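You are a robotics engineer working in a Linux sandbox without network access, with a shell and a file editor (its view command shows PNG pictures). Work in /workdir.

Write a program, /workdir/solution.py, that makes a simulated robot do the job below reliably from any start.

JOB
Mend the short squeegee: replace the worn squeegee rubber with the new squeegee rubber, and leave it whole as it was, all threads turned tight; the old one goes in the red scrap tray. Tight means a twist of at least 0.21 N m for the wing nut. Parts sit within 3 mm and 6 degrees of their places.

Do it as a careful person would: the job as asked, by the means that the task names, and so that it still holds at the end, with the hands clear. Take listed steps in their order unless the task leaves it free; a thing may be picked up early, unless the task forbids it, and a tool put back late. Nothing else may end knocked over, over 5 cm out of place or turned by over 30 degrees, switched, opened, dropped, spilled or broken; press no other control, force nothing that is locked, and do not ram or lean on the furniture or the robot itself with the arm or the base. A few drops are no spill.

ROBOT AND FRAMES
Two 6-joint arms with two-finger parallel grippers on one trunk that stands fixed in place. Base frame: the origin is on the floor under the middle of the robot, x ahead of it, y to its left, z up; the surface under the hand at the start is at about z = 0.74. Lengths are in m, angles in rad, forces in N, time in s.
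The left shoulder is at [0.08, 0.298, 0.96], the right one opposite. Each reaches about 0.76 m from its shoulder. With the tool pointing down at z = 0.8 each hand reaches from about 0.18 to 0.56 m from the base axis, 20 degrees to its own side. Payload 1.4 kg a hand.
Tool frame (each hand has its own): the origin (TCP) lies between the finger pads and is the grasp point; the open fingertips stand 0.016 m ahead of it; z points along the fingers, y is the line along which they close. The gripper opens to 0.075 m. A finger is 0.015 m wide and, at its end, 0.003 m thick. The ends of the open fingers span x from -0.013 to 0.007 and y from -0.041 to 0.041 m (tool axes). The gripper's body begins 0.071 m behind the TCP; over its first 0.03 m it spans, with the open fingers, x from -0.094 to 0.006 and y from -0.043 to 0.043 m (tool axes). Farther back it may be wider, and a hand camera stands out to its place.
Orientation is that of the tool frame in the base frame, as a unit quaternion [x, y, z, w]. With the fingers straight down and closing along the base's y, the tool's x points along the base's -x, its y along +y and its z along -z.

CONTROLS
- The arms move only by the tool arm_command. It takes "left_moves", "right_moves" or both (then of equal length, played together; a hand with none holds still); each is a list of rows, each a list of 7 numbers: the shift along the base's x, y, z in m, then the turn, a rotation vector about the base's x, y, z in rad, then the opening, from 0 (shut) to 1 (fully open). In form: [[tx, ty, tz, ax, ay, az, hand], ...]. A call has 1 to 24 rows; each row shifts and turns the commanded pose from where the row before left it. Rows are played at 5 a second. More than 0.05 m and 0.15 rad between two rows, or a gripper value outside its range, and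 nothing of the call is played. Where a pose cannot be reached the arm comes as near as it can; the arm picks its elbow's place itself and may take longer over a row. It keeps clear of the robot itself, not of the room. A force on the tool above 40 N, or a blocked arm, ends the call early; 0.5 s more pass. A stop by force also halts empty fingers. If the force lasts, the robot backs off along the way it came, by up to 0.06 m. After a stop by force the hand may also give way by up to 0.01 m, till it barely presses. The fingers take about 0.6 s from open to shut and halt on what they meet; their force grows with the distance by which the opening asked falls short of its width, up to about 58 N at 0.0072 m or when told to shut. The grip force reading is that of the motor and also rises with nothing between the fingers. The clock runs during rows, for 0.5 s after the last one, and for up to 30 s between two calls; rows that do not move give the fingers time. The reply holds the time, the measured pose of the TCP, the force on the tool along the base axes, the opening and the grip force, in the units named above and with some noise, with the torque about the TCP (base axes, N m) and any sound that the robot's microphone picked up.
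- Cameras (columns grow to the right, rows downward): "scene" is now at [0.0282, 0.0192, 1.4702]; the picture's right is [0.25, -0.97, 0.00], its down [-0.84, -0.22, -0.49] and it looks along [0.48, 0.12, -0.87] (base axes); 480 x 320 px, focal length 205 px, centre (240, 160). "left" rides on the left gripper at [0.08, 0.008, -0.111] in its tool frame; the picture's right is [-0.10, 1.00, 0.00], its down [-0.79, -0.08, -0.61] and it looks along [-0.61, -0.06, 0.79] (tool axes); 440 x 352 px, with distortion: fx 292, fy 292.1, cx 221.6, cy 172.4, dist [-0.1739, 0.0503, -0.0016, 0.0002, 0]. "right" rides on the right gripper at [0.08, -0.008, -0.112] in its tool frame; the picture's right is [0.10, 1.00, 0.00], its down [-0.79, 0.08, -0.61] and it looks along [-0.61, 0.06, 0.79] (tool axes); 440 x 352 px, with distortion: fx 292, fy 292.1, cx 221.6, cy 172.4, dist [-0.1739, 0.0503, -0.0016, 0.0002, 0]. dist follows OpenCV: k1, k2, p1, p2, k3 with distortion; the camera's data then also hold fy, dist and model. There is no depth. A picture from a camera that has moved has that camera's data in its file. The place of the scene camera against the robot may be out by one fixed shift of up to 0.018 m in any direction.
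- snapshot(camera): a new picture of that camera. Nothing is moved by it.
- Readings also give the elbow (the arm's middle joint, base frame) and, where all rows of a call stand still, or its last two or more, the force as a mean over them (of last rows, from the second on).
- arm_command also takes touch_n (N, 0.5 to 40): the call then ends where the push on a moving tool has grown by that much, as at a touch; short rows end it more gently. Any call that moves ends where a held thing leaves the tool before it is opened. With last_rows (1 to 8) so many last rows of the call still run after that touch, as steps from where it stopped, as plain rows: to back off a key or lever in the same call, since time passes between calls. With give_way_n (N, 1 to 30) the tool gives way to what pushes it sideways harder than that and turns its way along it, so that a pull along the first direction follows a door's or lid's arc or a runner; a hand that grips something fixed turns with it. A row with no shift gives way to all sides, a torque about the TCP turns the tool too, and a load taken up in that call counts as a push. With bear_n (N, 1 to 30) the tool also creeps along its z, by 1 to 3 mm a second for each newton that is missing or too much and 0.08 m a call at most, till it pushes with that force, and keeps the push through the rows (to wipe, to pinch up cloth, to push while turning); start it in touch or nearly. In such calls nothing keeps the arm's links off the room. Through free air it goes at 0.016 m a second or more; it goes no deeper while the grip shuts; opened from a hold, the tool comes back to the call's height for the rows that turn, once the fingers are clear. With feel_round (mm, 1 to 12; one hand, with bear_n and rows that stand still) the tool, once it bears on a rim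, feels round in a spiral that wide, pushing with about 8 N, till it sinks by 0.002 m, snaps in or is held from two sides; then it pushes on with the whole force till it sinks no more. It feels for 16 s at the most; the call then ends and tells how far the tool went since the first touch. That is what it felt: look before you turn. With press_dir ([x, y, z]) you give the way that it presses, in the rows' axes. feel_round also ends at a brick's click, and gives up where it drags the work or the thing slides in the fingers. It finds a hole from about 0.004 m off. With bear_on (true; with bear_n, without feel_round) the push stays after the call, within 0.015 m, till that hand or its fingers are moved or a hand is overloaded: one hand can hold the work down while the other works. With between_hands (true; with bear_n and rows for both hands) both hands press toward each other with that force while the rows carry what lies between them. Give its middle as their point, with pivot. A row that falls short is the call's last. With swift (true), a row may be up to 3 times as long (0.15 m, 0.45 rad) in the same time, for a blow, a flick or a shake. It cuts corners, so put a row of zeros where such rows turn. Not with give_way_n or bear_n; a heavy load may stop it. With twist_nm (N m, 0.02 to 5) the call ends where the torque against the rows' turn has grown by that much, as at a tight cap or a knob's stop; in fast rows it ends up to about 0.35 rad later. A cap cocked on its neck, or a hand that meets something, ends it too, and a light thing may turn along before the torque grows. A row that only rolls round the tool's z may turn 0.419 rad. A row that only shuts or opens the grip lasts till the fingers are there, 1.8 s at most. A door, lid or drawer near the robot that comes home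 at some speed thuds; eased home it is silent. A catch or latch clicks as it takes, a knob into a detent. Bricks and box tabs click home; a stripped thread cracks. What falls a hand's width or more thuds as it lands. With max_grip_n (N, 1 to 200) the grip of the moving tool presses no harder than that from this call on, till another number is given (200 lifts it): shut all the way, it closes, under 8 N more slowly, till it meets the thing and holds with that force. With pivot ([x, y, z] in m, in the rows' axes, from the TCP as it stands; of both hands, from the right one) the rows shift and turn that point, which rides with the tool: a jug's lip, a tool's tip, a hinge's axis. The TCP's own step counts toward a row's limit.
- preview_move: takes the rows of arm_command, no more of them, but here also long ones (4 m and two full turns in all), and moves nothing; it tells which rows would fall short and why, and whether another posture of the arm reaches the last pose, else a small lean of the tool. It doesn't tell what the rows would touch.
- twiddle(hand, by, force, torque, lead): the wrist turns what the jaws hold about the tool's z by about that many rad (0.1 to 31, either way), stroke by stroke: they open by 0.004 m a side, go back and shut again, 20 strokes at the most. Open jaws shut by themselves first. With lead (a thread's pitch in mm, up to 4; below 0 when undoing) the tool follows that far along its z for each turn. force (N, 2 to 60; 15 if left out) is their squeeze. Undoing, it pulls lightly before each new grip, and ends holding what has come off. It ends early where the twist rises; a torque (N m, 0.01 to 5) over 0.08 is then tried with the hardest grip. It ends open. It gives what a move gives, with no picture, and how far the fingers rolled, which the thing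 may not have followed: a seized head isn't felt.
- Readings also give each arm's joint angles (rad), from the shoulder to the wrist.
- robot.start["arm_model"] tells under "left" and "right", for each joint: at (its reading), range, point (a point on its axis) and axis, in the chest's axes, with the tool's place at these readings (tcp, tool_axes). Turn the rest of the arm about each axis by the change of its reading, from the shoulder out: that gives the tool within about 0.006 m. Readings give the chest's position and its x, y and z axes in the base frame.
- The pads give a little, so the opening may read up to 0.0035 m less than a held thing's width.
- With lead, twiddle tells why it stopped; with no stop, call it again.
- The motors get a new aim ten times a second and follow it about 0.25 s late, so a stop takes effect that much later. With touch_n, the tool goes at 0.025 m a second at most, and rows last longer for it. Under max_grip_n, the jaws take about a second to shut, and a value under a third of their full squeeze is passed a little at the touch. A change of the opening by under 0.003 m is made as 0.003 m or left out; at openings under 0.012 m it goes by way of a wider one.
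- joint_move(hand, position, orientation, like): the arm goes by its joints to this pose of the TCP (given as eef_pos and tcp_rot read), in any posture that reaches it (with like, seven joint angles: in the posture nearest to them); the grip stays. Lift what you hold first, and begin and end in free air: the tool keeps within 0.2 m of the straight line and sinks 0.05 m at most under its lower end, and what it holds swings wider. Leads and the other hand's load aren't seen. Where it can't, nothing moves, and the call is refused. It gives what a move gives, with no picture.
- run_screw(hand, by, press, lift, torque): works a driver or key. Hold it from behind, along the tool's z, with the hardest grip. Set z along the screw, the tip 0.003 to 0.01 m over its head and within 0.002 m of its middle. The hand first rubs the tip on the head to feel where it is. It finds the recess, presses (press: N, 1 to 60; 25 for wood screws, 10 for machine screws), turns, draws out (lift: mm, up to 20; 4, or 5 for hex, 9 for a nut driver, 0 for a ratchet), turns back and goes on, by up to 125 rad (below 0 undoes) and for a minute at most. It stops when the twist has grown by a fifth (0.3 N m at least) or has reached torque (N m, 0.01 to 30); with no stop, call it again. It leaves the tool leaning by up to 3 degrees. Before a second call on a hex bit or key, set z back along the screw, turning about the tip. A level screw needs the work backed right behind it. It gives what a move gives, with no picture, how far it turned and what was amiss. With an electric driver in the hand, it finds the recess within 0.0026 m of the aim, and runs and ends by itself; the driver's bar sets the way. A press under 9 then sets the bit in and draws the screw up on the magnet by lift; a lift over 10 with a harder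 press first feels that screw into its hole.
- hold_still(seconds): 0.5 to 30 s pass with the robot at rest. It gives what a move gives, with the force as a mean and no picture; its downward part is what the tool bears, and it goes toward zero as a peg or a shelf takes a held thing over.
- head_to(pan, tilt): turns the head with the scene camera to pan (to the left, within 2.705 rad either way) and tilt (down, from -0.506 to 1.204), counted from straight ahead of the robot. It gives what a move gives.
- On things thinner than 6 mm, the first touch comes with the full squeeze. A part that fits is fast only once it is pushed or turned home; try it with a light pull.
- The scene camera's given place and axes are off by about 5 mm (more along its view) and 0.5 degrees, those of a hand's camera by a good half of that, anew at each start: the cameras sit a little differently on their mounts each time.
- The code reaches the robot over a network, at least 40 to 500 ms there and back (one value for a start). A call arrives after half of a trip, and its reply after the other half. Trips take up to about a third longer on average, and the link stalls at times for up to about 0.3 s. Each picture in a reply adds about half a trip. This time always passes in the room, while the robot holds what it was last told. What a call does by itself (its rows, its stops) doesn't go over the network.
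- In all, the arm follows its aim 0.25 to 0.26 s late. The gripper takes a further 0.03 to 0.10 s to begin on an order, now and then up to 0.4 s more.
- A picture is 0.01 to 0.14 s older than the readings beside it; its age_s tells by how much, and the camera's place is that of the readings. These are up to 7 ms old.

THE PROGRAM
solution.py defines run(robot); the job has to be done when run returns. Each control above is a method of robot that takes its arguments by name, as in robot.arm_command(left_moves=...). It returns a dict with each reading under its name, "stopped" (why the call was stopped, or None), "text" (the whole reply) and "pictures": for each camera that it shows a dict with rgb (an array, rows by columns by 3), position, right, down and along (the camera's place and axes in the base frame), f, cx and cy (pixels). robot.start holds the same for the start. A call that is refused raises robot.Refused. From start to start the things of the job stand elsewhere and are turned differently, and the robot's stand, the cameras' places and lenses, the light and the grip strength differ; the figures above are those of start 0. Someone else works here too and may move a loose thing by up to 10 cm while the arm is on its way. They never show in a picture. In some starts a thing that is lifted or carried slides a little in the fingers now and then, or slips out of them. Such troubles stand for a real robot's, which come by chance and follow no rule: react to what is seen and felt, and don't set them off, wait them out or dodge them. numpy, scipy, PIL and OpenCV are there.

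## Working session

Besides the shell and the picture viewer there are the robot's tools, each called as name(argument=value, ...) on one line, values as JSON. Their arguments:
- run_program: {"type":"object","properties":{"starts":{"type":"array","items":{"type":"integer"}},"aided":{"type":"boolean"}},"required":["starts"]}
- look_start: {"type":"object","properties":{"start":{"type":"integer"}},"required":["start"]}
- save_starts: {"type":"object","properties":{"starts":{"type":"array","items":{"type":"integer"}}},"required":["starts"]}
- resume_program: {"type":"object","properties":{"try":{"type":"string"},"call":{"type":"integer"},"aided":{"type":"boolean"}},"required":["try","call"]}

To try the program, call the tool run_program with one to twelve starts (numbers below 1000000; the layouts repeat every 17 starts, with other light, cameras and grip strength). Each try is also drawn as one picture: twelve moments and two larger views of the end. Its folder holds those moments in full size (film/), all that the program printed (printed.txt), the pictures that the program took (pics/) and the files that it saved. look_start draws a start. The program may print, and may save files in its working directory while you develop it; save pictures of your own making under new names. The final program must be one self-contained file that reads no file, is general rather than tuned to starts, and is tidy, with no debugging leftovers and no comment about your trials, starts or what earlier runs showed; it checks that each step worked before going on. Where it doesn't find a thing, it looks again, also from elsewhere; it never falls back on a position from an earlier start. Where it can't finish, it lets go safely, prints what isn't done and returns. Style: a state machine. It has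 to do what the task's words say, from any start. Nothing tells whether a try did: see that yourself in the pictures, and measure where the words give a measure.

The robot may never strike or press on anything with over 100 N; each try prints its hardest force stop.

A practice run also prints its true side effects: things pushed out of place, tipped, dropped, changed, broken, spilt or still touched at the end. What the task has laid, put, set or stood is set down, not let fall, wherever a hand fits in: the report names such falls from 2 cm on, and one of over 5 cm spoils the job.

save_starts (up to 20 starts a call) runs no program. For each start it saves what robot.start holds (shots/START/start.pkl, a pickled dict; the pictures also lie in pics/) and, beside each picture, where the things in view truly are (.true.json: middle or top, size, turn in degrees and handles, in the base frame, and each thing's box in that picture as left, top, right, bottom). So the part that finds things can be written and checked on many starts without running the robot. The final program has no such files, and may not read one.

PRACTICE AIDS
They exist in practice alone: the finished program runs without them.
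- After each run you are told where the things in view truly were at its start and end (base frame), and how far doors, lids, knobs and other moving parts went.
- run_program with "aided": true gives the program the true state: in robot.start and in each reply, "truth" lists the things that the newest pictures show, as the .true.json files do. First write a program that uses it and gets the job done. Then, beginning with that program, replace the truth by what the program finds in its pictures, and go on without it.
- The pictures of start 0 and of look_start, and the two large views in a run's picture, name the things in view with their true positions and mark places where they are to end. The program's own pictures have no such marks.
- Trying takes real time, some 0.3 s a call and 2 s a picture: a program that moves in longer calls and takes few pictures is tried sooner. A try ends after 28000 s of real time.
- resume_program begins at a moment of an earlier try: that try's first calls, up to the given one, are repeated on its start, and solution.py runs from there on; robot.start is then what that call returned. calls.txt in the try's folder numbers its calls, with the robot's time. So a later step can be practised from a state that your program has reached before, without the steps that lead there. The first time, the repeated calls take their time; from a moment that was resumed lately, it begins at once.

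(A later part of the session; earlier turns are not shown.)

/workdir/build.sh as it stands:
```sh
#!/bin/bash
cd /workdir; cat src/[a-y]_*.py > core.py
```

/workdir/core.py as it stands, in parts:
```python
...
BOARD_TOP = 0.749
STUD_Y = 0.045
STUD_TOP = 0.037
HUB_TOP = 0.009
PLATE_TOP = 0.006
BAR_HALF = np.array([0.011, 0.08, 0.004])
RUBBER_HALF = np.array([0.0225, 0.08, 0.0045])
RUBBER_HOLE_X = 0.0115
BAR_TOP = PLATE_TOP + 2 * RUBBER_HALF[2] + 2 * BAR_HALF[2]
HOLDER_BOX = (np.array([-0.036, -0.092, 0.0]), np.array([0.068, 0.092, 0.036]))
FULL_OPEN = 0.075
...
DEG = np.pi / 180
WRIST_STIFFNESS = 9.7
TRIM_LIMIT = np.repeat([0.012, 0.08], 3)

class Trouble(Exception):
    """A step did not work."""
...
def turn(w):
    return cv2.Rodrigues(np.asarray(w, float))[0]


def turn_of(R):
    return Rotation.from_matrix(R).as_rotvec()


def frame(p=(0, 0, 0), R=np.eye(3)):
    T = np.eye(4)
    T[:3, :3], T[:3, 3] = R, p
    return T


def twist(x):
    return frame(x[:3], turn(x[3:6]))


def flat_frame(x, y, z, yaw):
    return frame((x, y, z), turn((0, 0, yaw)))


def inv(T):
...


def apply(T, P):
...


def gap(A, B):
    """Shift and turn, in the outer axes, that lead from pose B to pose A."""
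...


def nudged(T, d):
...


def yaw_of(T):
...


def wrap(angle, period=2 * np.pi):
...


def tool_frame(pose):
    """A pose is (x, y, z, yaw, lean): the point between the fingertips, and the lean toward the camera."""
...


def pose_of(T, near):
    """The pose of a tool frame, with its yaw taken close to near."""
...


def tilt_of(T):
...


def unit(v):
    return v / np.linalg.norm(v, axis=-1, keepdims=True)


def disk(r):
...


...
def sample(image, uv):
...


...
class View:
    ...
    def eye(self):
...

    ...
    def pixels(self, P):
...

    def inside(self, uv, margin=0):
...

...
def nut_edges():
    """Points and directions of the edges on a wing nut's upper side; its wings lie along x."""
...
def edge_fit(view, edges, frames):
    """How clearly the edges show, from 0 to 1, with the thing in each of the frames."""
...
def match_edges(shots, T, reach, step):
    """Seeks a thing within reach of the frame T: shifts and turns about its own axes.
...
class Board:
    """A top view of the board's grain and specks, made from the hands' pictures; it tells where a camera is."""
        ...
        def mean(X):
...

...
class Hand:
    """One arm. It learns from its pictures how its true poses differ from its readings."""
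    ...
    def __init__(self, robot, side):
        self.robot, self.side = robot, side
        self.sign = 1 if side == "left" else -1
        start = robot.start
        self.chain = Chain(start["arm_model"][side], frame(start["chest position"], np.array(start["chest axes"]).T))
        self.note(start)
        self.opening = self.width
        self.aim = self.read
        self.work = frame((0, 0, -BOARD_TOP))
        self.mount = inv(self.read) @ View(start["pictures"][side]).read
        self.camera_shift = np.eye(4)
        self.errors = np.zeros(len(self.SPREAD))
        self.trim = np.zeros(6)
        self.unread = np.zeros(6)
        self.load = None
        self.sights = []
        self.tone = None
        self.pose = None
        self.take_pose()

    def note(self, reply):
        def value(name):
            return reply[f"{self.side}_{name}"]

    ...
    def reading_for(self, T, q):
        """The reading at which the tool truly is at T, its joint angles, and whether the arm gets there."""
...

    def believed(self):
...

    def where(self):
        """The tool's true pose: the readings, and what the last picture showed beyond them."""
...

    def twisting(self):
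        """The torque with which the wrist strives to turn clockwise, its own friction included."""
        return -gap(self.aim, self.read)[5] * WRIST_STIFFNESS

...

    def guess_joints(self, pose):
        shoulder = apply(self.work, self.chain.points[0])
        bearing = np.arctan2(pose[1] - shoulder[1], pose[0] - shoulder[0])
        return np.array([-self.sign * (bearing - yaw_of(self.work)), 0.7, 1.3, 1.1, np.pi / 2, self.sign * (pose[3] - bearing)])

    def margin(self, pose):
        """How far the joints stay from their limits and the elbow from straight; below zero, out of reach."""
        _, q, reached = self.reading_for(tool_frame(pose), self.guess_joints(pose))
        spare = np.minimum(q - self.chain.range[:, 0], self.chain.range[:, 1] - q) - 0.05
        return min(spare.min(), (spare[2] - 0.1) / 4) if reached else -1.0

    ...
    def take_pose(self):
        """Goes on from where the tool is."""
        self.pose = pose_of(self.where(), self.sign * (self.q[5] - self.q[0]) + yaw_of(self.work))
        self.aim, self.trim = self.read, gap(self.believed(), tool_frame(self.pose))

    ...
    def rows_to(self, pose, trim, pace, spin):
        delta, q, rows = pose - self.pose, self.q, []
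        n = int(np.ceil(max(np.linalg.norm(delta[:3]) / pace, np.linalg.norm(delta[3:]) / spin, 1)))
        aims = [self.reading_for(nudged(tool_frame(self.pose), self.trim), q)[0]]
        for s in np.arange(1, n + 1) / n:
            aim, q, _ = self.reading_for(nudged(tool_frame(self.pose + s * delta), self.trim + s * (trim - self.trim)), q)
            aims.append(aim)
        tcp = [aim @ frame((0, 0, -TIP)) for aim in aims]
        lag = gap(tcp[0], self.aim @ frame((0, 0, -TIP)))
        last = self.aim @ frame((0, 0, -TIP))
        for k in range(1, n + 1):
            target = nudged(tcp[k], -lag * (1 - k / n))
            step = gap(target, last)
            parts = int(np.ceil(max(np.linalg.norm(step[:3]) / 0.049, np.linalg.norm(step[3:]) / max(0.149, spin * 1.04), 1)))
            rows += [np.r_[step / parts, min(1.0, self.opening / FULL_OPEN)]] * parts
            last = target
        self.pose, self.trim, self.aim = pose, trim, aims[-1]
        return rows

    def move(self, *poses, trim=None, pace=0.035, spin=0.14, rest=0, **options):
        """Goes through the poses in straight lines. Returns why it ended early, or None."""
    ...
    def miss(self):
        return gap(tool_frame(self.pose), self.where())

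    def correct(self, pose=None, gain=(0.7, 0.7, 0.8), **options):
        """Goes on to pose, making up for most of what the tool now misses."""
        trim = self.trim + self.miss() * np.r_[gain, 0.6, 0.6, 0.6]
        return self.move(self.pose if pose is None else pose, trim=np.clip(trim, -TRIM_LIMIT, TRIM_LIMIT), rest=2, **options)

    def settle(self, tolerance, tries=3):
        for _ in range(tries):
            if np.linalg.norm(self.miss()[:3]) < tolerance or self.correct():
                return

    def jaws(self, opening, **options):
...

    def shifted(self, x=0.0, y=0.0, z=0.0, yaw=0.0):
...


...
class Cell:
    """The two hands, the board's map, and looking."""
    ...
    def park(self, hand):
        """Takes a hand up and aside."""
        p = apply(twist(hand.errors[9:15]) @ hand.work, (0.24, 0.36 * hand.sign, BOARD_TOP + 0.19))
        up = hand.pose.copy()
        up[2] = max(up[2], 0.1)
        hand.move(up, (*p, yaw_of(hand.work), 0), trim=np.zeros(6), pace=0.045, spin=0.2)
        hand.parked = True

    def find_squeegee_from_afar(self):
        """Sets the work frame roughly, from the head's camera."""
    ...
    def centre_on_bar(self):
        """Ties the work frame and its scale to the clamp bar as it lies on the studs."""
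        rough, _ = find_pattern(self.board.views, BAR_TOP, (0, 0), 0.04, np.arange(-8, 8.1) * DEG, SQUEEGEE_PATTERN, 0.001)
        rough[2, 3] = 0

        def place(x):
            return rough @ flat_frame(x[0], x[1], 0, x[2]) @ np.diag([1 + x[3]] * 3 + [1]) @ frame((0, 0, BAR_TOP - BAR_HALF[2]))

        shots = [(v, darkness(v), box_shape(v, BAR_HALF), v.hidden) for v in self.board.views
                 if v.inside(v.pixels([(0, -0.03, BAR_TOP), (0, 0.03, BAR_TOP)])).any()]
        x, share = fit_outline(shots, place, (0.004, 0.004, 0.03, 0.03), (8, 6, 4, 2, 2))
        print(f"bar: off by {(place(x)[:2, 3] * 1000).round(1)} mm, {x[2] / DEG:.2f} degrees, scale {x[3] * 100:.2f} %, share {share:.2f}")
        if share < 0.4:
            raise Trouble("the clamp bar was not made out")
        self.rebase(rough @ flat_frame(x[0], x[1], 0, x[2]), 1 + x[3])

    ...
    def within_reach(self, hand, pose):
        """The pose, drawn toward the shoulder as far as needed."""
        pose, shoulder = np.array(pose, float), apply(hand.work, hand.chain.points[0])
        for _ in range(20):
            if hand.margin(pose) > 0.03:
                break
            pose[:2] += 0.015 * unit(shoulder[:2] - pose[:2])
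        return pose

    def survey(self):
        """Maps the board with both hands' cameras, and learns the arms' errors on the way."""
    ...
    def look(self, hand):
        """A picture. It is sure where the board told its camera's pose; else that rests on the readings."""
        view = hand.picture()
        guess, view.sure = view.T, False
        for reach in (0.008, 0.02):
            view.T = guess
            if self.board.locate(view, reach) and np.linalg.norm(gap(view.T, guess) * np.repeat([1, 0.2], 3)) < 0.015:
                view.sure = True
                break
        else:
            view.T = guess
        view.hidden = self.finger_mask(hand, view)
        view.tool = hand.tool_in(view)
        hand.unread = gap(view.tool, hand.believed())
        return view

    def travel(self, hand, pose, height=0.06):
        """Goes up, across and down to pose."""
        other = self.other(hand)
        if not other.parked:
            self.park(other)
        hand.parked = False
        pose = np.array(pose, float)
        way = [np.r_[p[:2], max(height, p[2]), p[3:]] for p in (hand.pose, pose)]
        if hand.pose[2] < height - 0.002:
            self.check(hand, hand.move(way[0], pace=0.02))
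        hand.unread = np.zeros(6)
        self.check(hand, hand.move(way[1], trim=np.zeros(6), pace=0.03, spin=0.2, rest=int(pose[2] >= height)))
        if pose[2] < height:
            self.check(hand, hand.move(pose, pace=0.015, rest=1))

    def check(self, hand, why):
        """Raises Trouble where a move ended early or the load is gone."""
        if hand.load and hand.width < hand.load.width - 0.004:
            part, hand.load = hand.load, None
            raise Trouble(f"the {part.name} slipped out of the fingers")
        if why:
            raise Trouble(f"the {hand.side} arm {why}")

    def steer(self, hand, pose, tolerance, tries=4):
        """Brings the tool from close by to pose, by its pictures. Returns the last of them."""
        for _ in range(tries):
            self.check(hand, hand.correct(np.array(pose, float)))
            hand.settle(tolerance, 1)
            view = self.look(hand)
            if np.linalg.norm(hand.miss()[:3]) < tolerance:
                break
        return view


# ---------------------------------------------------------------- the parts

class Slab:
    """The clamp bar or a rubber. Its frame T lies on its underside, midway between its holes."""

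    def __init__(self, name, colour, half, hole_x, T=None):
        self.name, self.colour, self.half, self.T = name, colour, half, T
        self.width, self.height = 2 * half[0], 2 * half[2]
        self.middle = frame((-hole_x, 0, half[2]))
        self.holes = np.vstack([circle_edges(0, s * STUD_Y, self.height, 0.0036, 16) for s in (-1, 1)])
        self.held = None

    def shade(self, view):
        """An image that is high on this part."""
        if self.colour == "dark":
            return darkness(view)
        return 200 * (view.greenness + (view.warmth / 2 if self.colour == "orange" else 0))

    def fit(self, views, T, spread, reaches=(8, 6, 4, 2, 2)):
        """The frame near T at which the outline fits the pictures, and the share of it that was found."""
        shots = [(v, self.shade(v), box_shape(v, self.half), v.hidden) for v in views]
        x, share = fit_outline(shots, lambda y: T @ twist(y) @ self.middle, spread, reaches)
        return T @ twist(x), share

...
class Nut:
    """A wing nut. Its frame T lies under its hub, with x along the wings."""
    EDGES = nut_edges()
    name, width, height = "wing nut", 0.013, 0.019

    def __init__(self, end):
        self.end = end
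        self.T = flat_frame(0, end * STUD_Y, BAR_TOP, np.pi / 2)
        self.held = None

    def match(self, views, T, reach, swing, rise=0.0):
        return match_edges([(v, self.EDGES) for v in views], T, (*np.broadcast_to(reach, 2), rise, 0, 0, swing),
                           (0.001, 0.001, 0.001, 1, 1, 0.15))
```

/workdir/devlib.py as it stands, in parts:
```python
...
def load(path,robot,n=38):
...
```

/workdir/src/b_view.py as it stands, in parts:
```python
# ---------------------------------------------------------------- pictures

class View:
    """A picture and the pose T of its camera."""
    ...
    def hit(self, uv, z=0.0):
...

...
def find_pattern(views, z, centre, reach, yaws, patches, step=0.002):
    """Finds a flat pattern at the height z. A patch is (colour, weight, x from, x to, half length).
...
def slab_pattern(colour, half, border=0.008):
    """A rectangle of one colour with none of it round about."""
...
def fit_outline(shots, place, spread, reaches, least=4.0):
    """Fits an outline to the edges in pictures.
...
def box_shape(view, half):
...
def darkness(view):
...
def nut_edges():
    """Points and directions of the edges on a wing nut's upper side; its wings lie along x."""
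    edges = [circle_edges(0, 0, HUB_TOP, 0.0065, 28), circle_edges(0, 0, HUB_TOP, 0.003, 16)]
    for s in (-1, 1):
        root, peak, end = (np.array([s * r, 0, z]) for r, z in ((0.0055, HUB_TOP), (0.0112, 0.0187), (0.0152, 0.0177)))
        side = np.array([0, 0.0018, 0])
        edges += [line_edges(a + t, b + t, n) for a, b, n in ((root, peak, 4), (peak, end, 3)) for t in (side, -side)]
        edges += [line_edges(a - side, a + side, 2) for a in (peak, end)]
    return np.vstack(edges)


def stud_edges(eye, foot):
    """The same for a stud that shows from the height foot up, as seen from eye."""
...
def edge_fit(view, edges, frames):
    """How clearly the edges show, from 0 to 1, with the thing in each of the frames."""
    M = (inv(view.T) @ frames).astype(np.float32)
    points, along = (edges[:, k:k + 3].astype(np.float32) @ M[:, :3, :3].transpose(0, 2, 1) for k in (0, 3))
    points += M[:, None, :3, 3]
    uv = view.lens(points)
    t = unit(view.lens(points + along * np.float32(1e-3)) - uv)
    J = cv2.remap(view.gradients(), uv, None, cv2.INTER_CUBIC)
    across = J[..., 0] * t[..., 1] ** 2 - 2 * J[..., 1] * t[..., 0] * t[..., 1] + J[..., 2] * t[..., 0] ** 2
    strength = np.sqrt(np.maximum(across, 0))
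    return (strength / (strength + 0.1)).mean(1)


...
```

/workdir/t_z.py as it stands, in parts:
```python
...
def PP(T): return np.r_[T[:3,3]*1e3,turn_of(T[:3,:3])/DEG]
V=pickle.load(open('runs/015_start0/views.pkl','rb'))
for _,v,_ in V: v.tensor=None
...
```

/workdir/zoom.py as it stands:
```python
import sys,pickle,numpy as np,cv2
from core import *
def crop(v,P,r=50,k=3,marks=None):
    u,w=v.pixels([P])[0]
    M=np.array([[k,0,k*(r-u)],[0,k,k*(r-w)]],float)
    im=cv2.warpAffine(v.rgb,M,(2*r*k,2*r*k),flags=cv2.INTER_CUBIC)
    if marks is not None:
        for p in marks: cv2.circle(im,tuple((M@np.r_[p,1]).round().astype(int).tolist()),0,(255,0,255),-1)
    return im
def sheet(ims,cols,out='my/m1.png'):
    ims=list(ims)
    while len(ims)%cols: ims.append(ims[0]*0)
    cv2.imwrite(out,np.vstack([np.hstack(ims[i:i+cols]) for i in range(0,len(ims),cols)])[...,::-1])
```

```bash
cd /workdir && sed -i 's/^STUD_TOP = 0.037/STUD_TOP = 0.036/' src/a_base.py && ./build.sh && cat > t_wide.py <<'E'
import pickle,time,sys
from zoom import *
np.set_printoptions(precision=2,suppress=True,linewidth=200)
V=pickle.load(open('runs/015_start0/views.pkl','rb'))
E=nut_edges(); ring=E[:44]
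for tag,v,w in V[2::2]:
    v.tensor=None
    t=time.time()
    g=np.arange(-0.13,0.1301,0.001)
    P=np.stack(np.meshgrid(g-0.075,g,0,indexing='ij'),-1).reshape(-1,3)
    uv=v.pixels(P+(0,0,HUB_TOP)); ok=v.inside(uv,15); ok[ok]=v.hidden[tuple(uv[ok,::-1].astype(int).T)]==0
    if not ok.any(): continue
    F=np.tile(np.eye(4),(ok.sum(),1,1)); F[:,:3,3]=P[ok]
    fit=np.zeros(len(P),np.float32); fit[ok]=np.concatenate([edge_fit(v,ring[::2],F[k:k+4000]) for k in range(0,len(F),4000)])
    fit=fit.reshape(len(g),-1); pk=np.flatnonzero((fit==cv2.dilate(fit,disk(5)))&(fit>0.2)); pk=pk[np.argsort(-fit.ravel()[pk])][:25]
    t1=time.time()-t
    res=[]
    for r,k in enumerate(pk):
        T,f=match_edges([(v,E)],frame(P[k]),(.001,.001,0,0,0,1.5),(.001,.001,1,1,1,.15)); res.append((f,r,fit.ravel()[k],*(T[:2,3]*1e3)))
    res.sort(reverse=True)
    print(f'{tag:10s} %.2f %.2f'%(t1,time.time()-t-t1),' | '.join('%.2f #%d %.2f (%.0f,%.0f)'%r for r in res[:5]))
E
python3 t_wide.py; cat > t_reach3.py <<'E'
import pickle,numpy as np
from core import *
np.set_printoptions(precision=3,suppress=True,linewidth=200)
class R: pass
r=R(); r.start=pickle.load(open('shots/9/start.pkl','rb'))
h=Hand(r,'left')
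for d in (0.48,0.5,0.51):
    h.work=inv(frame((0.08+d*0.83,0.298-d*0.558,BOARD_TOP)))
    for lean,z,a in ((10,.028,-125),(10,.028,-35),(10,0.06,55),(18,0.01,-90),(0,0.11,-35)):
            p=(0,0,z,a*DEG,lean*DEG)
            _,q,ok=h.reading_for(tool_frame(p),h.guess_joints(p))
            W=apply(tool_frame(p),(-0.044,0,-0.25)); sh=apply(h.work,h.chain.points[0])+(0,0,0.04)
            print(d,lean,z,a,'elbow %.2f'%(q[2] if ok else -1),'dist %.3f'%np.linalg.norm(W-sh))
E
python3 t_reach3.py
```

```text
off        0.11 0.09 0.63 #2 0.65 (-29,18) | 0.61 #3 0.64 (-30,55) | 0.60 #4 0.64 (-30,41) | 0.58 #6 0.61 (-29,9) | 0.57 #1 0.65 (-25,25)
low        0.08 0.09 0.67 #0 0.69 (-62,-58) | 0.64 #2 0.67 (-22,23) | 0.61 #8 0.63 (-22,41) | 0.61 #17 0.57 (-14,19) | 0.60 #19 0.55 (-5,20)
bar above  0.08 0.09 0.68 #0 0.71 (-76,59) | 0.58 #3 0.58 (-30,38) | 0.57 #1 0.63 (-30,7) | 0.57 #2 0.58 (-30,30) | 0.56 #4 0.57 (-19,7)
bar shut   0.07 0.09 0.66 #0 0.68 (-76,59) | 0.55 #1 0.60 (-28,1) | 0.53 #5 0.53 (-29,30) | 0.53 #4 0.53 (-30,38) | 0.52 #9 0.49 (-74,-57)
bar lift   0.07 0.09 0.67 #0 0.69 (-76,59) | 0.57 #2 0.60 (-25,4) | 0.56 #1 0.62 (-73,-58) | 0.53 #6 0.51 (-30,39) | 0.53 #4 0.57 (-30,-8)
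bar lift   0.08 0.09 0.67 #0 0.69 (-76,59) | 0.59 #3 0.58 (-20,3) | 0.57 #6 0.55 (-19,-84) | 0.55 #1 0.64 (-73,-57) | 0.54 #9 0.55 (-20,11)
bar lift   0.08 0.09 0.67 #0 0.70 (-76,59) | 0.59 #2 0.64 (-73,-58) | 0.57 #5 0.57 (-22,3) | 0.56 #7 0.56 (-22,11) | 0.55 #1 0.67 (-2,-111)
bar set    0.06 0.09 0.59 #4 0.57 (-76,59) | 0.56 #0 0.64 (-25,4) | 0.53 #10 0.49 (8,-59) | 0.53 #1 0.62 (-27,-20) | 0.53 #3 0.57 (-25,-39)
old at     0.07 0.09 0.57 #0 0.60 (-73,-58) | 0.57 #2 0.57 (-29,-63) | 0.53 #7 0.54 (-29,18) | 0.53 #6 0.55 (-29,-40) | 0.53 #9 0.53 (-30,-27)
old lift   0.07 0.09 0.58 #0 0.59 (-73,-58) | 0.57 #5 0.56 (-31,-61) | 0.55 #4 0.56 (-33,17) | 0.54 #16 0.49 (2,55) | 0.53 #11 0.52 (-31,-29)
old lift   0.08 0.09 0.57 #2 0.61 (-32,-56) | 0.57 #1 0.61 (-73,-58) | 0.55 #0 0.63 (-33,55) | 0.53 #10 0.54 (-33,-24) | 0.53 #3 0.59 (-32,38)
old lift   0.08 0.09 0.59 #2 0.63 (-35,-53) | 0.58 #3 0.63 (-73,-58) | 0.57 #4 0.59 (-38,37) | 0.57 #0 0.65 (-34,65) | 0.56 #7 0.58 (-38,29)
old lift   0.09 0.10 0.60 #1 0.68 (-38,85) | 0.60 #3 0.65 (-73,-58) | 0.60 #8 0.60 (-42,45) | 0.60 #9 0.59 (-30,-41) | 0.60 #4 0.63 (-38,-46)
studs      0.08 0.09 0.64 #0 0.73 (-73,-58) | 0.46 #14 0.40 (-120,-42) | 0.45 #3 0.43 (0,-132) | 0.45 #10 0.41 (28,-132) | 0.44 #7 0.42 (13,-132)
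studs      0.08 0.09 0.48 #0 0.45 (-17,-63) | 0.47 #1 0.45 (38,-66) | 0.46 #2 0.45 (37,-42) | 0.43 #8 0.40 (38,56) | 0.42 #11 0.40 (36,33)
new far    0.04 0.08 0.60 #4 0.61 (34,97) | 0.60 #1 0.62 (24,96) | 0.59 #2 0.62 (0,98) | 0.57 #0 0.63 (-12,88) | 0.55 #3 0.62 (13,97)
new hover  0.11 0.09 0.69 #0 0.73 (-76,59) | 0.57 #1 0.64 (-73,-58) | 0.54 #6 0.44 (53,-126) | 0.52 #2 0.49 (-26,-115) | 0.46 #18 0.39 (-119,-40)
0.48 10 0.028 -125 elbow 0.95 dist 0.503
0.48 10 0.028 -35 elbow 0.96 dist 0.503
0.48 10 0.06 55 elbow 0.88 dist 0.509
0.48 18 0.01 -90 elbow 1.17 dist 0.482
0.48 0 0.11 -35 elbow -1.00 dist 0.562
0.5 10 0.028 -125 elbow 0.68 dist 0.523
0.5 10 0.028 -35 elbow 0.70 dist 0.523
0.5 10 0.06 55 elbow 0.55 dist 0.528
0.5 18 0.01 -90 elbow 0.98 dist 0.502
0.5 0 0.11 -35 elbow -1.00 dist 0.582
0.51 10 0.028 -125 elbow 0.43 dist 0.533
0.51 10 0.028 -35 elbow 0.47 dist 0.533
0.51 10 0.06 55 elbow -1.00 dist 0.538
0.51 18 0.01 -90 elbow 0.86 dist 0.512
0.51 0 0.11 -35 elbow -1.00 dist 0.591
```

```bash
cd /workdir && python3 - <<'E'
s=open('src/b_view.py').read()
s=s.replace("""    strength = np.sqrt(np.maximum(across, 0))
    return (strength / (strength + 0.1)).mean(1)
""","""    across, askew = np.sqrt(np.maximum([across, J[..., 0] + J[..., 2] - across], 0))
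    return ((across - askew) / (across + askew + 0.05)).mean(1)
""")
open('src/b_view.py','w').write(s)
E
./build.sh; python3 t_wide.py; python3 t_z.py; python3 t_stud.py
```

```text
off        0.09 0.09 0.45 #0 0.52 (-76,59) | 0.25 #1 0.36 (-29,55) | 0.23 #4 0.29 (22,-26) | 0.21 #22 0.21 (26,80) | 0.21 #23 0.21 (-29,-74)
low        0.08 0.09 0.35 #0 0.43 (-62,-58) | 0.28 #1 0.37 (-22,23) | 0.28 #4 0.32 (6,-63) | 0.27 #3 0.32 (5,35) | 0.25 #11 0.29 (5,72)
bar above  0.08 0.06 0.56 #0 0.63 (-76,59) | 0.25 #2 0.31 (-20,-84) | 0.21 #1 0.32 (-137,-71) | 0.19 #12 0.21 (-31,14) | 0.19 #5 0.25 (-30,38)
bar shut   0.07 0.03 0.58 #0 0.62 (-76,59) | 0.19 #2 0.22 (-29,64) | 0.18 #1 0.23 (-31,14) | 0.17 #5 0.22 (-30,37) | 0.17 #3 0.22 (-72,-43)
bar lift   0.07 0.04 0.59 #0 0.61 (-76,59) | 0.40 #1 0.53 (-73,-58) | 0.20 #2 0.32 (-29,-8) | 0.20 #3 0.27 (-23,1) | 0.18 #7 0.23 (-72,-44)
bar lift   0.09 0.06 0.59 #0 0.64 (-76,59) | 0.40 #1 0.57 (-73,-58) | 0.29 #2 0.44 (-0,-95) | 0.21 #3 0.32 (-137,-70) | 0.20 #7 0.25 (-20,3)
bar lift   0.09 0.08 0.59 #0 0.63 (-76,59) | 0.44 #1 0.58 (-73,-58) | 0.35 #2 0.55 (-2,-111) | 0.22 #3 0.32 (-137,-71) | 0.22 #5 0.28 (-63,-48)
bar set    0.06 0.05 0.52 #0 0.56 (-76,59) | 0.20 #5 0.27 (-131,-41) | 0.20 #4 0.28 (-27,-39) | 0.19 #7 0.23 (-24,-30) | 0.19 #1 0.30 (-131,46)
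old at     0.07 0.06 0.47 #0 0.58 (-73,-58) | 0.26 #1 0.38 (-131,42) | 0.21 #2 0.35 (-145,24) | 0.20 #6 0.29 (-31,25) | 0.20 #4 0.30 (-148,36)
old lift   0.07 0.06 0.45 #0 0.59 (-73,-58) | 0.29 #2 0.40 (-131,43) | 0.22 #1 0.40 (-145,24) | 0.21 #5 0.29 (-28,41) | 0.20 #3 0.32 (-147,10)
old lift   0.08 0.07 0.46 #0 0.61 (-73,-58) | 0.25 #1 0.36 (-131,42) | 0.21 #3 0.32 (-146,24) | 0.20 #2 0.34 (-31,55) | 0.20 #6 0.28 (-34,38)
old lift   0.08 0.09 0.47 #0 0.60 (-73,-58) | 0.26 #2 0.33 (-131,42) | 0.24 #3 0.33 (1,81) | 0.24 #4 0.32 (0,-29) | 0.20 #5 0.31 (-144,27)
old lift   0.10 0.09 0.47 #1 0.61 (-73,-58) | 0.41 #0 0.63 (1,103) | 0.31 #2 0.47 (1,-19) | 0.29 #5 0.35 (-131,43) | 0.27 #4 0.40 (-40,67)
studs      0.09 0.02 0.51 #0 0.69 (-73,-58) | 0.19 #1 0.29 (-131,-43) | 0.17 #2 0.24 (-122,-73) | 0.15 #3 0.23 (-149,-81) | 0.15 #4 0.21 (-0,-53)
studs      0.08 0.03 0.23 #3 0.22 (-17,-64) | 0.21 #0 0.26 (-18,63) | 0.18 #5 0.21 (38,-42) | 0.18 #6 0.21 (22,-5) | 0.16 #2 0.23 (-18,-71)
new far    0.04 0.04 0.24 #3 0.30 (-13,88) | 0.22 #1 0.31 (-2,91) | 0.22 #2 0.30 (-4,80) | 0.21 #8 0.22 (40,73) | 0.17 #5 0.29 (36,92)
new hover  0.10 0.04 0.60 #0 0.64 (-76,59) | 0.44 #1 0.58 (-73,-58) | 0.23 #2 0.28 (-131,-42) | 0.20 #3 0.27 (-64,-48) | 0.20 #6 0.24 (-130,46)
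stud -1 [  0.02 -45.34  -0.34] 0.58732533
stud 1 [ 0.15 45.52 -0.  ] 0.5507958
006_start0 bar [ 0. -0. -0. -0.  0.] 0.8329411764705882
006_start0 bar [-0.06  0.   -0.   -0.02  0.16] 0.8328100470957613
 nut -1 [ -0.32 -45.45  23.25   0.     0.    89.76] 0.35648566 11
 nut 1 [-0.32 45.22 22.86  0.    0.   90.  ] 0.33614838 9
 new [ 26.14 235.95   8.    -0.17   0.5   -0.12] 0.7733598409542743 10
 work [array([391.02, 109.3 , 745.02,  -0.12,   0.63,  -0.01]), array([400.2 , 114.94, 744.96,   0.23,   0.44,   0.37])]
006_start1 bar [-0.01 -0.03 -0.    0.09  0.  ] 0.8107896794370602
006_start1 bar [-0.06  0.03  0.   -0.    0.15] 0.8037529319781079
 nut -1 [ -0.27 -45.28  23.26   0.     0.    90.47] 0.35421318 10
 nut 1 [-0.08 45.11 23.31  0.    0.   89.85] 0.31762543 11
 new [ 26.04 236.25   8.1   -0.    -0.03   0.04] 0.7596741344195519 10
 work [array([356.21,  62.99, 744.55,  -0.09,   0.8 ,  -0.27]), array([353.66,  59.31, 745.11,   0.09,   0.27,   0.55])]
bar above -1 [ -0.5  -45.12] 0.56 eye [  6.34 120.71 149.62]
bar above 1 [-0.02 45.47] 0.55 eye [  6.34 120.71 149.62]
bar low -1 [  0.64 -45.8 ] 0.43 eye [-123.05  119.17  127.78]
bar low 1 [-4.72 40.28] 0.00 eye [-123.05  119.17  127.78]
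old above -1 [  0.34 -45.24] 0.63 eye [  -2.54 -125.43  149.13]
old above 1 [ 0.64 45.65] 0.57 eye [  -2.54 -125.43  149.13]
studs -1 [  0.   -44.22] 0.33 eye [  5.98 122.9  176.65]
studs 1 [ 0.52 44.62] 0.56 eye [  5.98 122.9  176.65]
studs -1 [  0.36 -45.52] 0.51 eye [  7.29  37.31 190.62]
studs 1 [-4.72 40.28] 0.00 eye [  7.29  37.31 190.62]
studs -1 [  1.26 -44.08] 0.32 eye [ 58.67  49.33 195.28]
studs 1 [ 0.52 44.89] 0.24 eye [ 58.67  49.33 195.28]
studs -1 [  0.22 -45.83] 0.34 eye [-82.9    6.87 197.19]
studs 1 [ 0.   44.77] 0.30 eye [-82.9    6.87 197.19]
studs -1 [ -0.24 -45.2 ] 0.41 eye [-34.34  61.41 199.5 ]
studs 1 [ 0.64 44.74] 0.58 eye [-34.34  61.41 199.5 ]
new far -1 [ -0.52 -47.15] 0.18 eye [ 19.54 354.09 193.61]
new far 1 [-0.27 44.86] 0.26 eye [ 19.54 354.09 193.61]
new hover -1 [ -1.45 -43.45] 0.12 eye [ -4.1  117.99 163.21]
new hover 1 [ 0.75 44.2 ] 0.40 eye [ -4.1  117.99 163.21]
```

```bash
cd /workdir && python3 - <<'E'
def sub(path, a, b, n=1):
    s=open(path).read(); assert a in s, (path,a); open(path,'w').write(s.replace(a,b) if n==0 else s.replace(a,b,n))
A='src/a_base.py'
sub(A,"""BAR_TOP = PLATE_TOP + 2 * RUBBER_HALF[2] + 2 * BAR_HALF[2]
""","""RUBBER_TOP = PLATE_TOP + 2 * RUBBER_HALF[2]
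BAR_TOP = RUBBER_TOP + 2 * BAR_HALF[2]
TRAY_HALF = np.array([0.045, 0.1, 0.012])
TRAY_FLOOR = 0.004
THREAD_START = 0.029
PITCH = 0.001
""")
sub(A,"""WRIST_STIFFNESS = 9.7
""","""LEAN = 10 * DEG
GRIP_HEIGHT = 0.003
CARRY_HEIGHT = 0.047
TIGHT = 0.42
WRIST_STIFFNESS = 9.7
NUT_STIFFNESS = 0.65
""")
sub(A,"""def unit(v):""","""def level(T):
    return flat_frame(*T[:3, 3], yaw_of(T))


def apart(A, B):
    \"\"\"How far two frames are from each other, their turn counted at the distance of a stud.\"\"\"
    return np.linalg.norm(gap(A, B) * np.repeat([1, STUD_Y], 3))


def unit(v):""")
B='src/b_view.py'
sub(B,"""    return ((across - askew) / (across + askew + 0.05)).mean(1)
""","""    seen = cv2.remap(1 - view.hidden, uv, None, cv2.INTER_NEAREST)
    return (seen * (across - askew) / (across + askew + 0.05)).sum(1) / np.maximum(seen.sum(1), 0.7 * len(edges))
""")
D='src/d_arm.py'
sub(D,"""        self.load = None
        self.sights = []
        self.tone = None
        self.pose = None
""","""        self.load = self.tone = None
        self.parked = False
        self.sights = []
        self.pose = np.zeros(5)
""")
sub(D,"""    def guess_joints(self, pose):
        shoulder = apply(self.work, self.chain.points[0])
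        bearing = np.arctan2(pose[1] - shoulder[1], pose[0] - shoulder[0])
        return""","""    # -- reach

    def shoulder(self):
        return apply(self.work, self.chain.points[0] + (0, 0, 0.04))

    def bearing(self, point):
        \"\"\"The direction from the shoulder to a point; the wrist turns equally far to both sides of it.\"\"\"
        return np.arctan2(*(point[:2] - self.shoulder()[:2])[::-1])

    def cant(self, pose):
        \"\"\"The small turn toward the shoulder that keeps the elbow bent at the edge of the arm's reach.\"\"\"
        arm = apply(tool_frame(pose), (-0.044, 0, -0.25)) - self.shoulder()
        return unit(np.cross(arm, (0, 0, 1))) * np.clip((np.linalg.norm(arm) - 0.522) / 0.25, 0, 0.1)

    def frame_of(self, pose):
        return nudged(tool_frame(pose), np.r_[0, 0, 0, self.cant(pose)])

    def guess_joints(self, pose):
        bearing = self.bearing(pose)
        return""")
sub(D,"""        _, q, reached = self.reading_for(tool_frame(pose), self.guess_joints(pose))""","""        _, q, reached = self.reading_for(self.frame_of(pose), self.guess_joints(pose))""")
sub(D,"""        return min(spare.min(), (spare[2] - 0.1) / 4) if reached else -1.0""","""        return min(spare.min(), (spare[2] - 0.1) / 4 - np.linalg.norm(self.cant(pose))) if reached else -1.0""")
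sub(D,"""        self.pose = pose_of(self.where(), self.sign * (self.q[5] - self.q[0]) + yaw_of(self.work))
        self.aim, self.trim = self.read, gap(self.believed(), tool_frame(self.pose))""","""        self.pose = np.r_[pose_of(self.where(), self.sign * (self.q[5] - self.q[0]) + yaw_of(self.work))[:4], self.pose[4]]
        self.aim, self.trim = self.read, gap(self.believed(), self.frame_of(self.pose))""")
sub(D,"nudged(tool_frame(self.pose), self.trim)","nudged(self.frame_of(self.pose), self.trim)")
sub(D,"nudged(tool_frame(self.pose + s * delta),","nudged(self.frame_of(self.pose + s * delta),")
sub(D,"return gap(tool_frame(self.pose), self.where())","return gap(self.frame_of(self.pose), self.where())")
sub(D,"""        return self.move(self.pose if pose is None else pose, trim=np.clip(trim, -TRIM_LIMIT, TRIM_LIMIT), rest=2, **options)

    def settle(self, tolerance, tries=3):
        for _ in range(tries):
            if np.linalg.norm(self.miss()[:3]) < tolerance or self.correct():
                return
""","""        return self.move(pose, trim=np.clip(trim, -TRIM_LIMIT, TRIM_LIMIT), pace=0.004, rest=2)
""")
sub(D,"def correct(self, pose=None, gain=(0.7, 0.7, 0.8), **options):","def correct(self, pose, gain=(0.7, 0.7, 0.8)):")
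sub(D,"""        return -gap(self.aim, self.read)[5] * WRIST_STIFFNESS""","""        return (self.moment[2] - gap(self.aim, self.read)[5] * WRIST_STIFFNESS) / 2""")
E_='src/e_cell.py'
s=open(E_).read()
s=s[:s.index("    def travel(self")]+'''    def check(self, hand, why):
        """Raises Trouble where a move ended early or the load has left the fingers."""
        part = hand.load
        if part and why:
            hand.jaws(0)
        if part and hand.width < 0.002:
            hand.load = None
            part.T = flat_frame(*(hand.where() @ part.held)[:2, 3], 0, yaw_of(hand.where() @ part.held))
            part.lost = True
            raise Trouble(f"the {part.name} slipped out of the fingers")
        if why:
            raise Trouble(f"the {hand.side} arm was stopped: {why}")

    def rise(self, hand, height):
        """Goes straight up; a load goes in short steps, so that it draws off the studs freely."""
        if hand.load:
            while hand.pose[2] < height - 1e-6:
                self.check(hand, hand.correct(hand.shifted(z=min(0.007, height - hand.pose[2])), (0.8, 0.8, 0.5)))
        elif hand.pose[2] < height - 0.002:
            self.check(hand, hand.move(np.r_[hand.pose[:2], height, hand.pose[3:]], trim=hand.trim / 2, pace=0.008))

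    def travel(self, hand, pose, opening=None):
        """Goes up, across and down to pose, with the other hand out of the way."""
        other = self.other(hand)
        if not other.parked:
            self.park(other)
        hand.parked = False
        height = CARRY_HEIGHT + GRIP_HEIGHT if hand.load else 0.065
        self.rise(hand, height)
        hand.opening = hand.opening if opening is None else opening
        hand.unread = np.zeros(6)
        above = np.r_[pose[:2], max(height, pose[2]), pose[3:]]
        trim = np.r_[0, 0, np.clip(hand.trim[2] / 2, 0, 0.004), 0, 0, 0]
        pace, spin = (0.015, 0.14) if hand.load else (0.03, 0.25)
        self.check(hand, hand.move(above, trim=trim, pace=pace, spin=spin, rest=1))
        if pose[2] < height - 1e-6:
            self.check(hand, hand.move(pose, pace=0.006, rest=1))

    def lower(self, hand, pose):
        """Goes down to pose in short steps, or until the hand stops following. Returns how far above pose it is."""
        while hand.pose[2] > pose[2] + 1e-6:
            self.check(hand, hand.correct(np.r_[pose[:2], max(pose[2], hand.pose[2] - 0.003), pose[3:]], (0.5, 0.5, 0)))
            if hand.miss()[2] < -0.0035:
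                break
        return hand.where()[2, 3] - pose[2]
'''
s=s.replace("""        up = hand.pose.copy()
        up[2] = max(up[2], 0.1)
        hand.move(up, (*p, yaw_of(hand.work), 0), trim=np.zeros(6), pace=0.045, spin=0.2)
""","""        self.rise(hand, 0.065)
        hand.unread = np.zeros(6)
        hand.move((*p, yaw_of(hand.work), 0), trim=np.zeros(6), pace=0.045, spin=0.2)
""")
s=s.replace("pose, shoulder = np.array(pose, float), apply(hand.work, hand.chain.points[0])","pose = np.array(pose, float)").replace("unit(shoulder[:2] - pose[:2])","unit((hand.shoulder() - pose[:3])[:2])").replace("if hand.margin(pose) > 0.03:","if hand.margin(pose) > 0.05:")
s=s.replace("        guess, view.sure = view.T, False\n","        guess = view.T\n")
open(E_,'w').write(s)
E
cat > src/f_parts.py <<'E'
# ---------------------------------------------------------------- the parts

class Grip:
    """How a hand holds a part: at which point of it, how turned against it, and how leaning."""

    def __init__(self, hand, point, angle, lean, cost):
        self.hand, self.point, self.angle, self.lean, self.cost = hand, point, angle, lean, cost

    def pose(self, T, above=0.0):
        p = apply(T, self.point) + (0, 0, above)
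        return np.r_[p, self.hand.bearing(p) + wrap(yaw_of(T) + self.angle - self.hand.bearing(p)), self.lean]


class Slab:
    """The clamp bar, a rubber or the tray. Its frame T lies on its underside, midway between its holes."""
    LYING = np.array([0.004, 0.006, 0.004, 0.06, 0.1, 0.05])
    NUDGED = np.array([0.003, 0.003, 1e-5, 1e-4, 1e-4, 0.03])
    IN_HAND = np.array([0.001, 0.004, 0.003, 0.06, 0.02, 0.01])

    def __init__(self, name, colour, half, hole_x=0.0, z=0.0):
        self.name, self.colour, self.half = name, colour, half
        self.width, self.height = 2 * half[0], 2 * half[2]
        self.opening = self.width + 0.016
        self.middle = frame((-hole_x, 0, half[2]))
        self.T = frame((0, 0, z))
        self.lost = False
        self.held = self.seen = None

    def grips(self, hand):
        """Across its width and a little toward the camera, which then sees both ends."""
        return [Grip(hand, (self.middle[0, 3], side * offset, GRIP_HEIGHT), -side * np.pi / 2, lean * DEG, cost)
                for side in (-1, 1) for offset, lean, cost in ((0.018, 10, 0), (0.018, 17, 0.01), (0.03, 17, 0.02), (0.03, 24, 0.03))]

    def cover(self, view):
        return view.cover(self.T @ self.middle, -self.half - 0.001, self.half + 0.001)

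    def shade(self, view):
        """An image that is high on this part."""
        if self.colour == "dark":
            return darkness(view)
        return 200 * {"green": view.greenness, "red": -view.greenness, "orange": view.greenness + view.warmth / 2}[self.colour]

    def fit(self, views, T, spread, reaches=(10, 8, 6, 4, 2, 2)):
        """The frame near T at which the outline fits the pictures, and the share of it that was found."""
        shots = [(v, self.shade(v), box_shape(v, self.half), v.hidden) for v in views]
        x, share = fit_outline(shots, lambda y: T @ twist(y) @ self.middle, spread, reaches)
        return T @ twist(x), share

    def seek(self, views, z, reach, swing):
        """The rough frame of the part at the height z, within reach and swing of where it was, and its fit."""
        pattern, top, fit = slab_pattern(self.colour, self.half), self.T @ self.middle, 0.0
        for far, wide, step, notch in ((reach, swing, 0.002, 3 * DEG), (0.006, 3 * DEG, 0.001, DEG)):
            yaws = yaw_of(top) + np.arange(-wide, wide + 1e-6, notch)
            top, fit = find_pattern(views, z + self.height, top[:2, 3], far, yaws, pattern, step)
        return top @ frame((0, 0, -self.half[2])) @ inv(self.middle), fit

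    def turned(self, T):
        return T @ self.middle @ flat_frame(0, 0, 0, np.pi) @ inv(self.middle)

    def spot(self, views, reach=0.14):
        """Finds the part in the pictures. Tells whether it did."""
        near, fit = self.seek(views, self.T[2, 3], 0.012, 6 * DEG)
        found = []
        if fit > 0.4 and not self.lost:
            T, share = self.fit(views, self.T, self.LYING)
            found += [(T, share + 0.05), self.fit(views, near, self.LYING, (20, 14, 10, 6, 4, 2, 2))]
        if not found or max(share for _, share in found) < 0.6 or self.seek(views, self.T[2, 3], reach, np.pi / 2)[1] > fit + 0.1:
            for z in (0.0, 0.008, 0.016, 0.03):
                rough, fit = self.seek(views, z, reach, np.pi / 2)
                if fit > 0.4:
                    found.append(self.fit(views, rough, self.LYING * 2, (20, 14, 10, 6, 4, 2, 2)))
        T, share = max(found, key=lambda f: f[1], default=(None, 0))
        if share < 0.45:
            return False
        if self.middle[0, 3] and (self.lost or apart(T, self.T) > 0.02):
            T = min((T, self.turned(T)), key=lambda F: self.light_in_holes(views, F))
        self.T, self.lost = T, False
        return True

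    def light_in_holes(self, views, T):
        holes = apply(T, [(0, s * STUD_Y, self.height - 0.001) for s in (-1, 1)])
        return sum(sample(cv2.erode(v.lightness, disk(2)), v.pixels(holes)[None]).sum() for v in views)

    def take(self, view):
        """Notes how the part sits in the fingers that have just shut on it."""
        floor = min((0.0, 0.008, PLATE_TOP, RUBBER_TOP), key=lambda z: abs(z - self.T[2, 3]))
        if tilt_of(self.T) < 2 * DEG and abs(floor - self.T[2, 3]) < 0.002:
            self.T, _ = self.fit([view], flat_frame(*self.T[:2, 3], floor, yaw_of(self.T)), self.NUDGED)
        else:
            self.T, _ = self.fit([view], self.T, self.LYING)
        self.held = inv(view.tool) @ self.T
        self.seen = inv(view.tool) @ self.fit([view], self.T, self.IN_HAND)[0]

    def follow(self, view):
        """Looks whether the part has slid in the fingers, and allows for it. Tells whether its seat is known."""
        guess = view.tool @ self.seen
        T, share = self.fit([view], guess, self.IN_HAND)
        for y in (-0.014, -0.007, 0.007, 0.014):
            for pitch in (-0.12, 0, 0.12):
                other, more = self.fit([view], guess @ twist(np.array([0, y, 0, pitch, 0, 0])), self.IN_HAND * 2)
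                if more > share + 0.04:
                    T, share = other, more
        if share > 0.45 and apart(T, guess) > 0.0015:
            print(f"the {self.name} has slid in the fingers by {apart(T, guess) * 1000:.1f} mm")
            self.held, self.seen = self.held @ inv(guess) @ T, inv(view.tool) @ T
        self.T = view.tool @ self.held
        return share > 0.45


class Nut:
    """A wing nut. Its frame T lies under its hub, with x along the wings."""
    EDGES = nut_edges()
    name, width, height, opening = "wing nut", 0.0125, 0.019, 0.03

    def __init__(self, end):
        self.end = end
        self.T = flat_frame(0, end * STUD_Y, BAR_TOP, np.pi / 2)
        self.lost = False
        self.held = self.twin = None

    def grips(self, hand):
        """By the hub, with the wings between the fingers."""
        return [Grip(hand, (0, 0, GRIP_HEIGHT), angle, lean * DEG, cost) for angle in (0, np.pi) for lean, cost in ((10, 0), (16, 0.01))]

    def cover(self, view):
        return view.cover(self.T, (-0.016, -0.007, 0), (0.016, 0.007, self.height))

    def match(self, views, T, reach, swing, rise=0.0):
        return match_edges([(v, self.EDGES) for v in views], T, (*np.broadcast_to(reach, 2), rise, 0, 0, swing),
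                           (0.001, 0.001, 0.001, 1, 1, 0.15))

    def hubs(self, view, z, reach):
        """The likeliest places of a hub that stands at the height z, away from the studs and the other nut."""
        steps = np.arange(-reach, reach, 0.001)
        P = np.stack(np.meshgrid(self.T[0, 3] + steps, self.T[1, 3] + steps, z), -1).reshape(-1, 3)
        free = view.inside(view.pixels(P), 12) & (np.linalg.norm(P[:, :2] - self.twin.T[:2, 3], axis=1) > 0.014)
        for s in (-1, 1):
            free &= np.linalg.norm(P[:, :2] - view.hit(view.pixels([(0, s * STUD_Y, STUD_TOP)]), z + HUB_TOP)[:, :2], axis=1) > 0.005
        frames, fit = np.tile(np.eye(4), (free.sum(), 1, 1)), np.zeros(len(P), np.float32)
        frames[:, :3, 3] = P[free]
        fit[free] = np.concatenate([[]] + [edge_fit(view, self.EDGES[:44:2], frames[k:k + 4000]) for k in range(0, len(frames), 4000)])
        peaks = np.flatnonzero((fit == cv2.dilate(fit.reshape(len(steps), -1), disk(5)).ravel()) & (fit > 0.25))
        return P[peaks[np.argsort(-fit[peaks])][:8]]

    def spot(self, views, reach=0.14):
        """Finds the nut in the pictures: where it was, on its stud, or upright somewhere near."""
        on_stud = flat_frame(0, self.end * STUD_Y, THREAD_START, yaw_of(self.T))
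        T, fit = self.match(views, self.T, 0.004, np.pi / 2)
        if self.lost or fit < 0.3:
            found = [self.match(views, on_stud, 0.003, np.pi / 2)]
            found += [self.match(views, flat_frame(*p, yaw_of(self.T)), 0.001, np.pi / 2)
                      for z in (-0.009, 0.0, PLATE_TOP, RUBBER_TOP, BAR_TOP) for p in self.hubs(views[-1], z, reach)]
            T, fit = max(found, key=lambda f: f[1])
            if fit < 0.36:
                return False
        self.T, self.lost = T, False
        return True

    def take(self, view):
        self.T, _ = self.match([view], self.T, 0.003, 0.3)
        self.held = inv(view.tool) @ self.T

    def follow(self, view):
        """Tells whether the nut still sits in the fingers as it was taken."""
        self.T = view.tool @ self.held
        T, fit = self.match([view], self.T, (0.004, 0.001), 0.15)
        return fit > 0.2 and np.linalg.norm(gap(T, self.T)[:3]) < 0.0009


class Holder:
    """The squeegee's holder; it has a little play between its cleats."""

    def __init__(self):
        self.T = np.eye(4)

    def stud(self, end, z=0.0):
        return self.T @ frame((0, end * STUD_Y, z))

    def spot(self, view, ends, foot):
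        """Finds the studs that show from the height foot up. Tells whether it did."""
        edges = np.vstack([stud_edges(apply(inv(self.stud(end)), view.eye), foot) + (0, end * STUD_Y, 0, 0, 0, 0) for end in ends])
        T, fit = match_edges([(view, edges)], self.T, (0.003, 0.003, 0, 0, 0, 0.02 * (len(ends) > 1)), (0.0005, 0.0005, 1, 1, 1, 0.01))
        print(f"studs {ends}: {(T[:2, 3] * 1000).round(2)} {yaw_of(T) / DEG:.2f} fit {fit:.2f}")
        if fit > 0.2:
            self.T = T
        return fit > 0.2


E
cat > src/g_job.py <<'E'
# ---------------------------------------------------------------- handling

class Handling(Cell):
    """Finding, taking, carrying and setting down parts, and turning nuts."""
    FEELERS = np.array([(0, 0), (0, 0), (0, 0), (0, 1), (0, -1), (1, 0), (-1, 0), (0, 2), (0, -2)]) * 0.001

    def __init__(self, robot):
        super().__init__(robot)
        self.holder = Holder()
        self.bar = Slab("clamp bar", "dark", BAR_HALF, 0.0, RUBBER_TOP)
        self.old = Slab("worn rubber", "orange", RUBBER_HALF, RUBBER_HOLE_X, PLATE_TOP)
        self.new = Slab("new rubber", "green", RUBBER_HALF, RUBBER_HOLE_X)
        self.tray = Slab("scrap tray", "red", TRAY_HALF)
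        self.nuts = [Nut(1), Nut(-1)]
        self.nuts[0].twin, self.nuts[1].twin = self.nuts[::-1]

    # -- finding

    def find(self, part, holding=None):
        """Looks for a part from more and more places round where it was last seen."""
        grid = [np.array([x, y]) for x in (-0.17, -0.08, 0.02) for y in np.arange(-0.3, 0.31, 0.1)]
        for place in [part.T[:2, 3]] + sorted(grid, key=lambda p: np.linalg.norm(p - part.T[:2, 3]))[:12]:
            if holding:
                hand, pose = holding, np.r_[place, holding.pose[2:]]
            else:
                hand = min(self.hands, key=lambda h: np.linalg.norm(place - h.shoulder()[:2]) + 0.04 * h.parked)
                pose = np.r_[min(place[0], 0.05), place[1], 0.1, hand.bearing(place), LEAN]
            self.travel(hand, self.within_reach(hand, pose), None if holding else FULL_OPEN)
            if part.spot([self.look_past_load(hand)], 0.14 + np.linalg.norm(place - part.T[:2, 3])):
                return
        raise Trouble(f"the {part.name} was not found")

    def look_past_load(self, hand):
        view = self.look(hand)
        if hand.load:
            hand.load.T = view.tool @ hand.load.held
            view.hidden = view.hidden | hand.load.cover(view)
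        return view

    def free_places(self, part):
        """Frames on the bare board before the squeegee, clear of the other parts, the handiest first."""
        def spine(thing, T):
            return apply(T, [(0, 0, 0)]) if isinstance(thing, Nut) else apply(T @ thing.middle, np.outer(np.linspace(-1, 1, 9), thing.half * (0, 1, 0)))

        others = [p for p in (self.bar, self.old, self.new, self.tray, *self.nuts) if p is not part]
        if isinstance(part, Nut):
            wish, places = (-0.075, 0.06 * part.end), [frame((x, y, 0)) for x in (-0.075, -0.125) for y in np.arange(-0.18, 0.19, 0.03)]
        else:
            wish, places = (-0.13, 0.0), [frame((x - part.middle[0, 3], y, 0)) for x in (-0.13, -0.08) for y in np.arange(-0.24, 0.25, 0.04)]
        clear = [T for T in places
                 if all(np.linalg.norm(spine(part, T)[:, None, :2] - spine(p, p.T)[:, :2], axis=-1).min() > (part.opening + p.opening) / 2 + 0.008
                        for p in others)]
        return sorted(clear, key=lambda T: np.linalg.norm(T[:2, 3] - wish))

    # -- taking

    def goal_for(self, grip, part, goal):
        """A nut may face any way at its goal: it is turned to suit the wrist."""
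        if isinstance(part, Nut):
            return flat_frame(*goal[:3, 3], grip.hand.bearing(goal[:3, 3]) - grip.angle)
        return goal

    def plan(self, part, T, goal):
        """The best grip for bringing the part from T to goal, or None."""
        def ease(grip):
            ends = (T, self.goal_for(grip, part, goal))
            poses = [grip.pose(F, up) for F in ends for up in (0, max(0.0, CARRY_HEIGHT - F[2, 3]))]
            return min(0.14, *(grip.hand.margin(p) for p in poses))

        grips = [(grip, ease(grip)) for hand in self.hands for grip in part.grips(hand)]
        grips = [(grip, spare - grip.cost - 0.015 * grip.hand.parked) for grip, spare in grips if spare > 0.0]
        return max(grips, key=lambda g: g[1], default=(None,))[0]

    def close_in(self, grip, part):
        """Brings the open fingers round the part, looking on the way. Tells whether the part stayed where it was."""
        hand, tolerance = grip.hand, np.array([0.002, 0.002, 0.0014])
        self.travel(hand, grip.pose(part.T, part.height + 0.018), part.opening)
        for k, above in enumerate((part.height + 0.003, 0, 0, 0, 0, 0)):
            before, view = part.T, self.look(hand)
            if not part.spot([view]):
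                self.find(part)
                return False
            pose = grip.pose(part.T, above)
            off = gap(hand.frame_of(pose), view.tool)
            if apart(part.T, before) > 0.008:
                print(f"the {part.name} is {apart(part.T, before) * 1000:.0f} mm from where it was")
                return False
            if k > 1 and (abs(off[:3]) < tolerance * (1 + (k - 2) / 4)).all():
                return True
            self.check(hand, hand.correct(pose))
        raise Trouble(f"the fingers did not get round the {part.name}")

    def pick(self, part, goal):
        """Takes the part with a hand that can bring it to goal, and lifts it. Returns that hand."""
        for hand in self.hands:
            if hand.load is part:
                return hand
        for _ in range(6):
            if part.lost:
                self.find(part)
            grip = self.plan(part, part.T, goal)
            if grip is None:
                self.hand_over(part, goal)
            elif self.close_in(grip, part):
                break
        else:
            raise Trouble(f"the {part.name} could not be taken")
        hand = grip.hand
        self.check(hand, hand.jaws(0))
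        if not -0.0035 < hand.width - part.width < 0.0015:
            raise Trouble(f"the grip missed the {part.name}")
        part.take(self.look(hand))
        hand.load = part
        hand.trim[:2] += hand.miss()[:2] * 0
        self.keep_place(hand)
        self.rise(hand, CARRY_HEIGHT + GRIP_HEIGHT)
        return hand

    def keep_place(self, hand):
        """Makes the place where the tool has come to rest its commanded one, with no push to either side."""
        hand.pose[:3] = hand.where()[:3, 3]
        hand.trim[:3] = -hand.unread[:3]

    def hand_over(self, part, goal):
        """Brings a part to a place from which the other hand can take it on to goal."""
        for place in self.free_places(part):
            if self.plan(part, part.T, place) and self.plan(part, place, goal):
                return self.set_down(self.pick(part, place), place)
        raise Trouble(f"the {part.name} is out of reach")

    # -- placing

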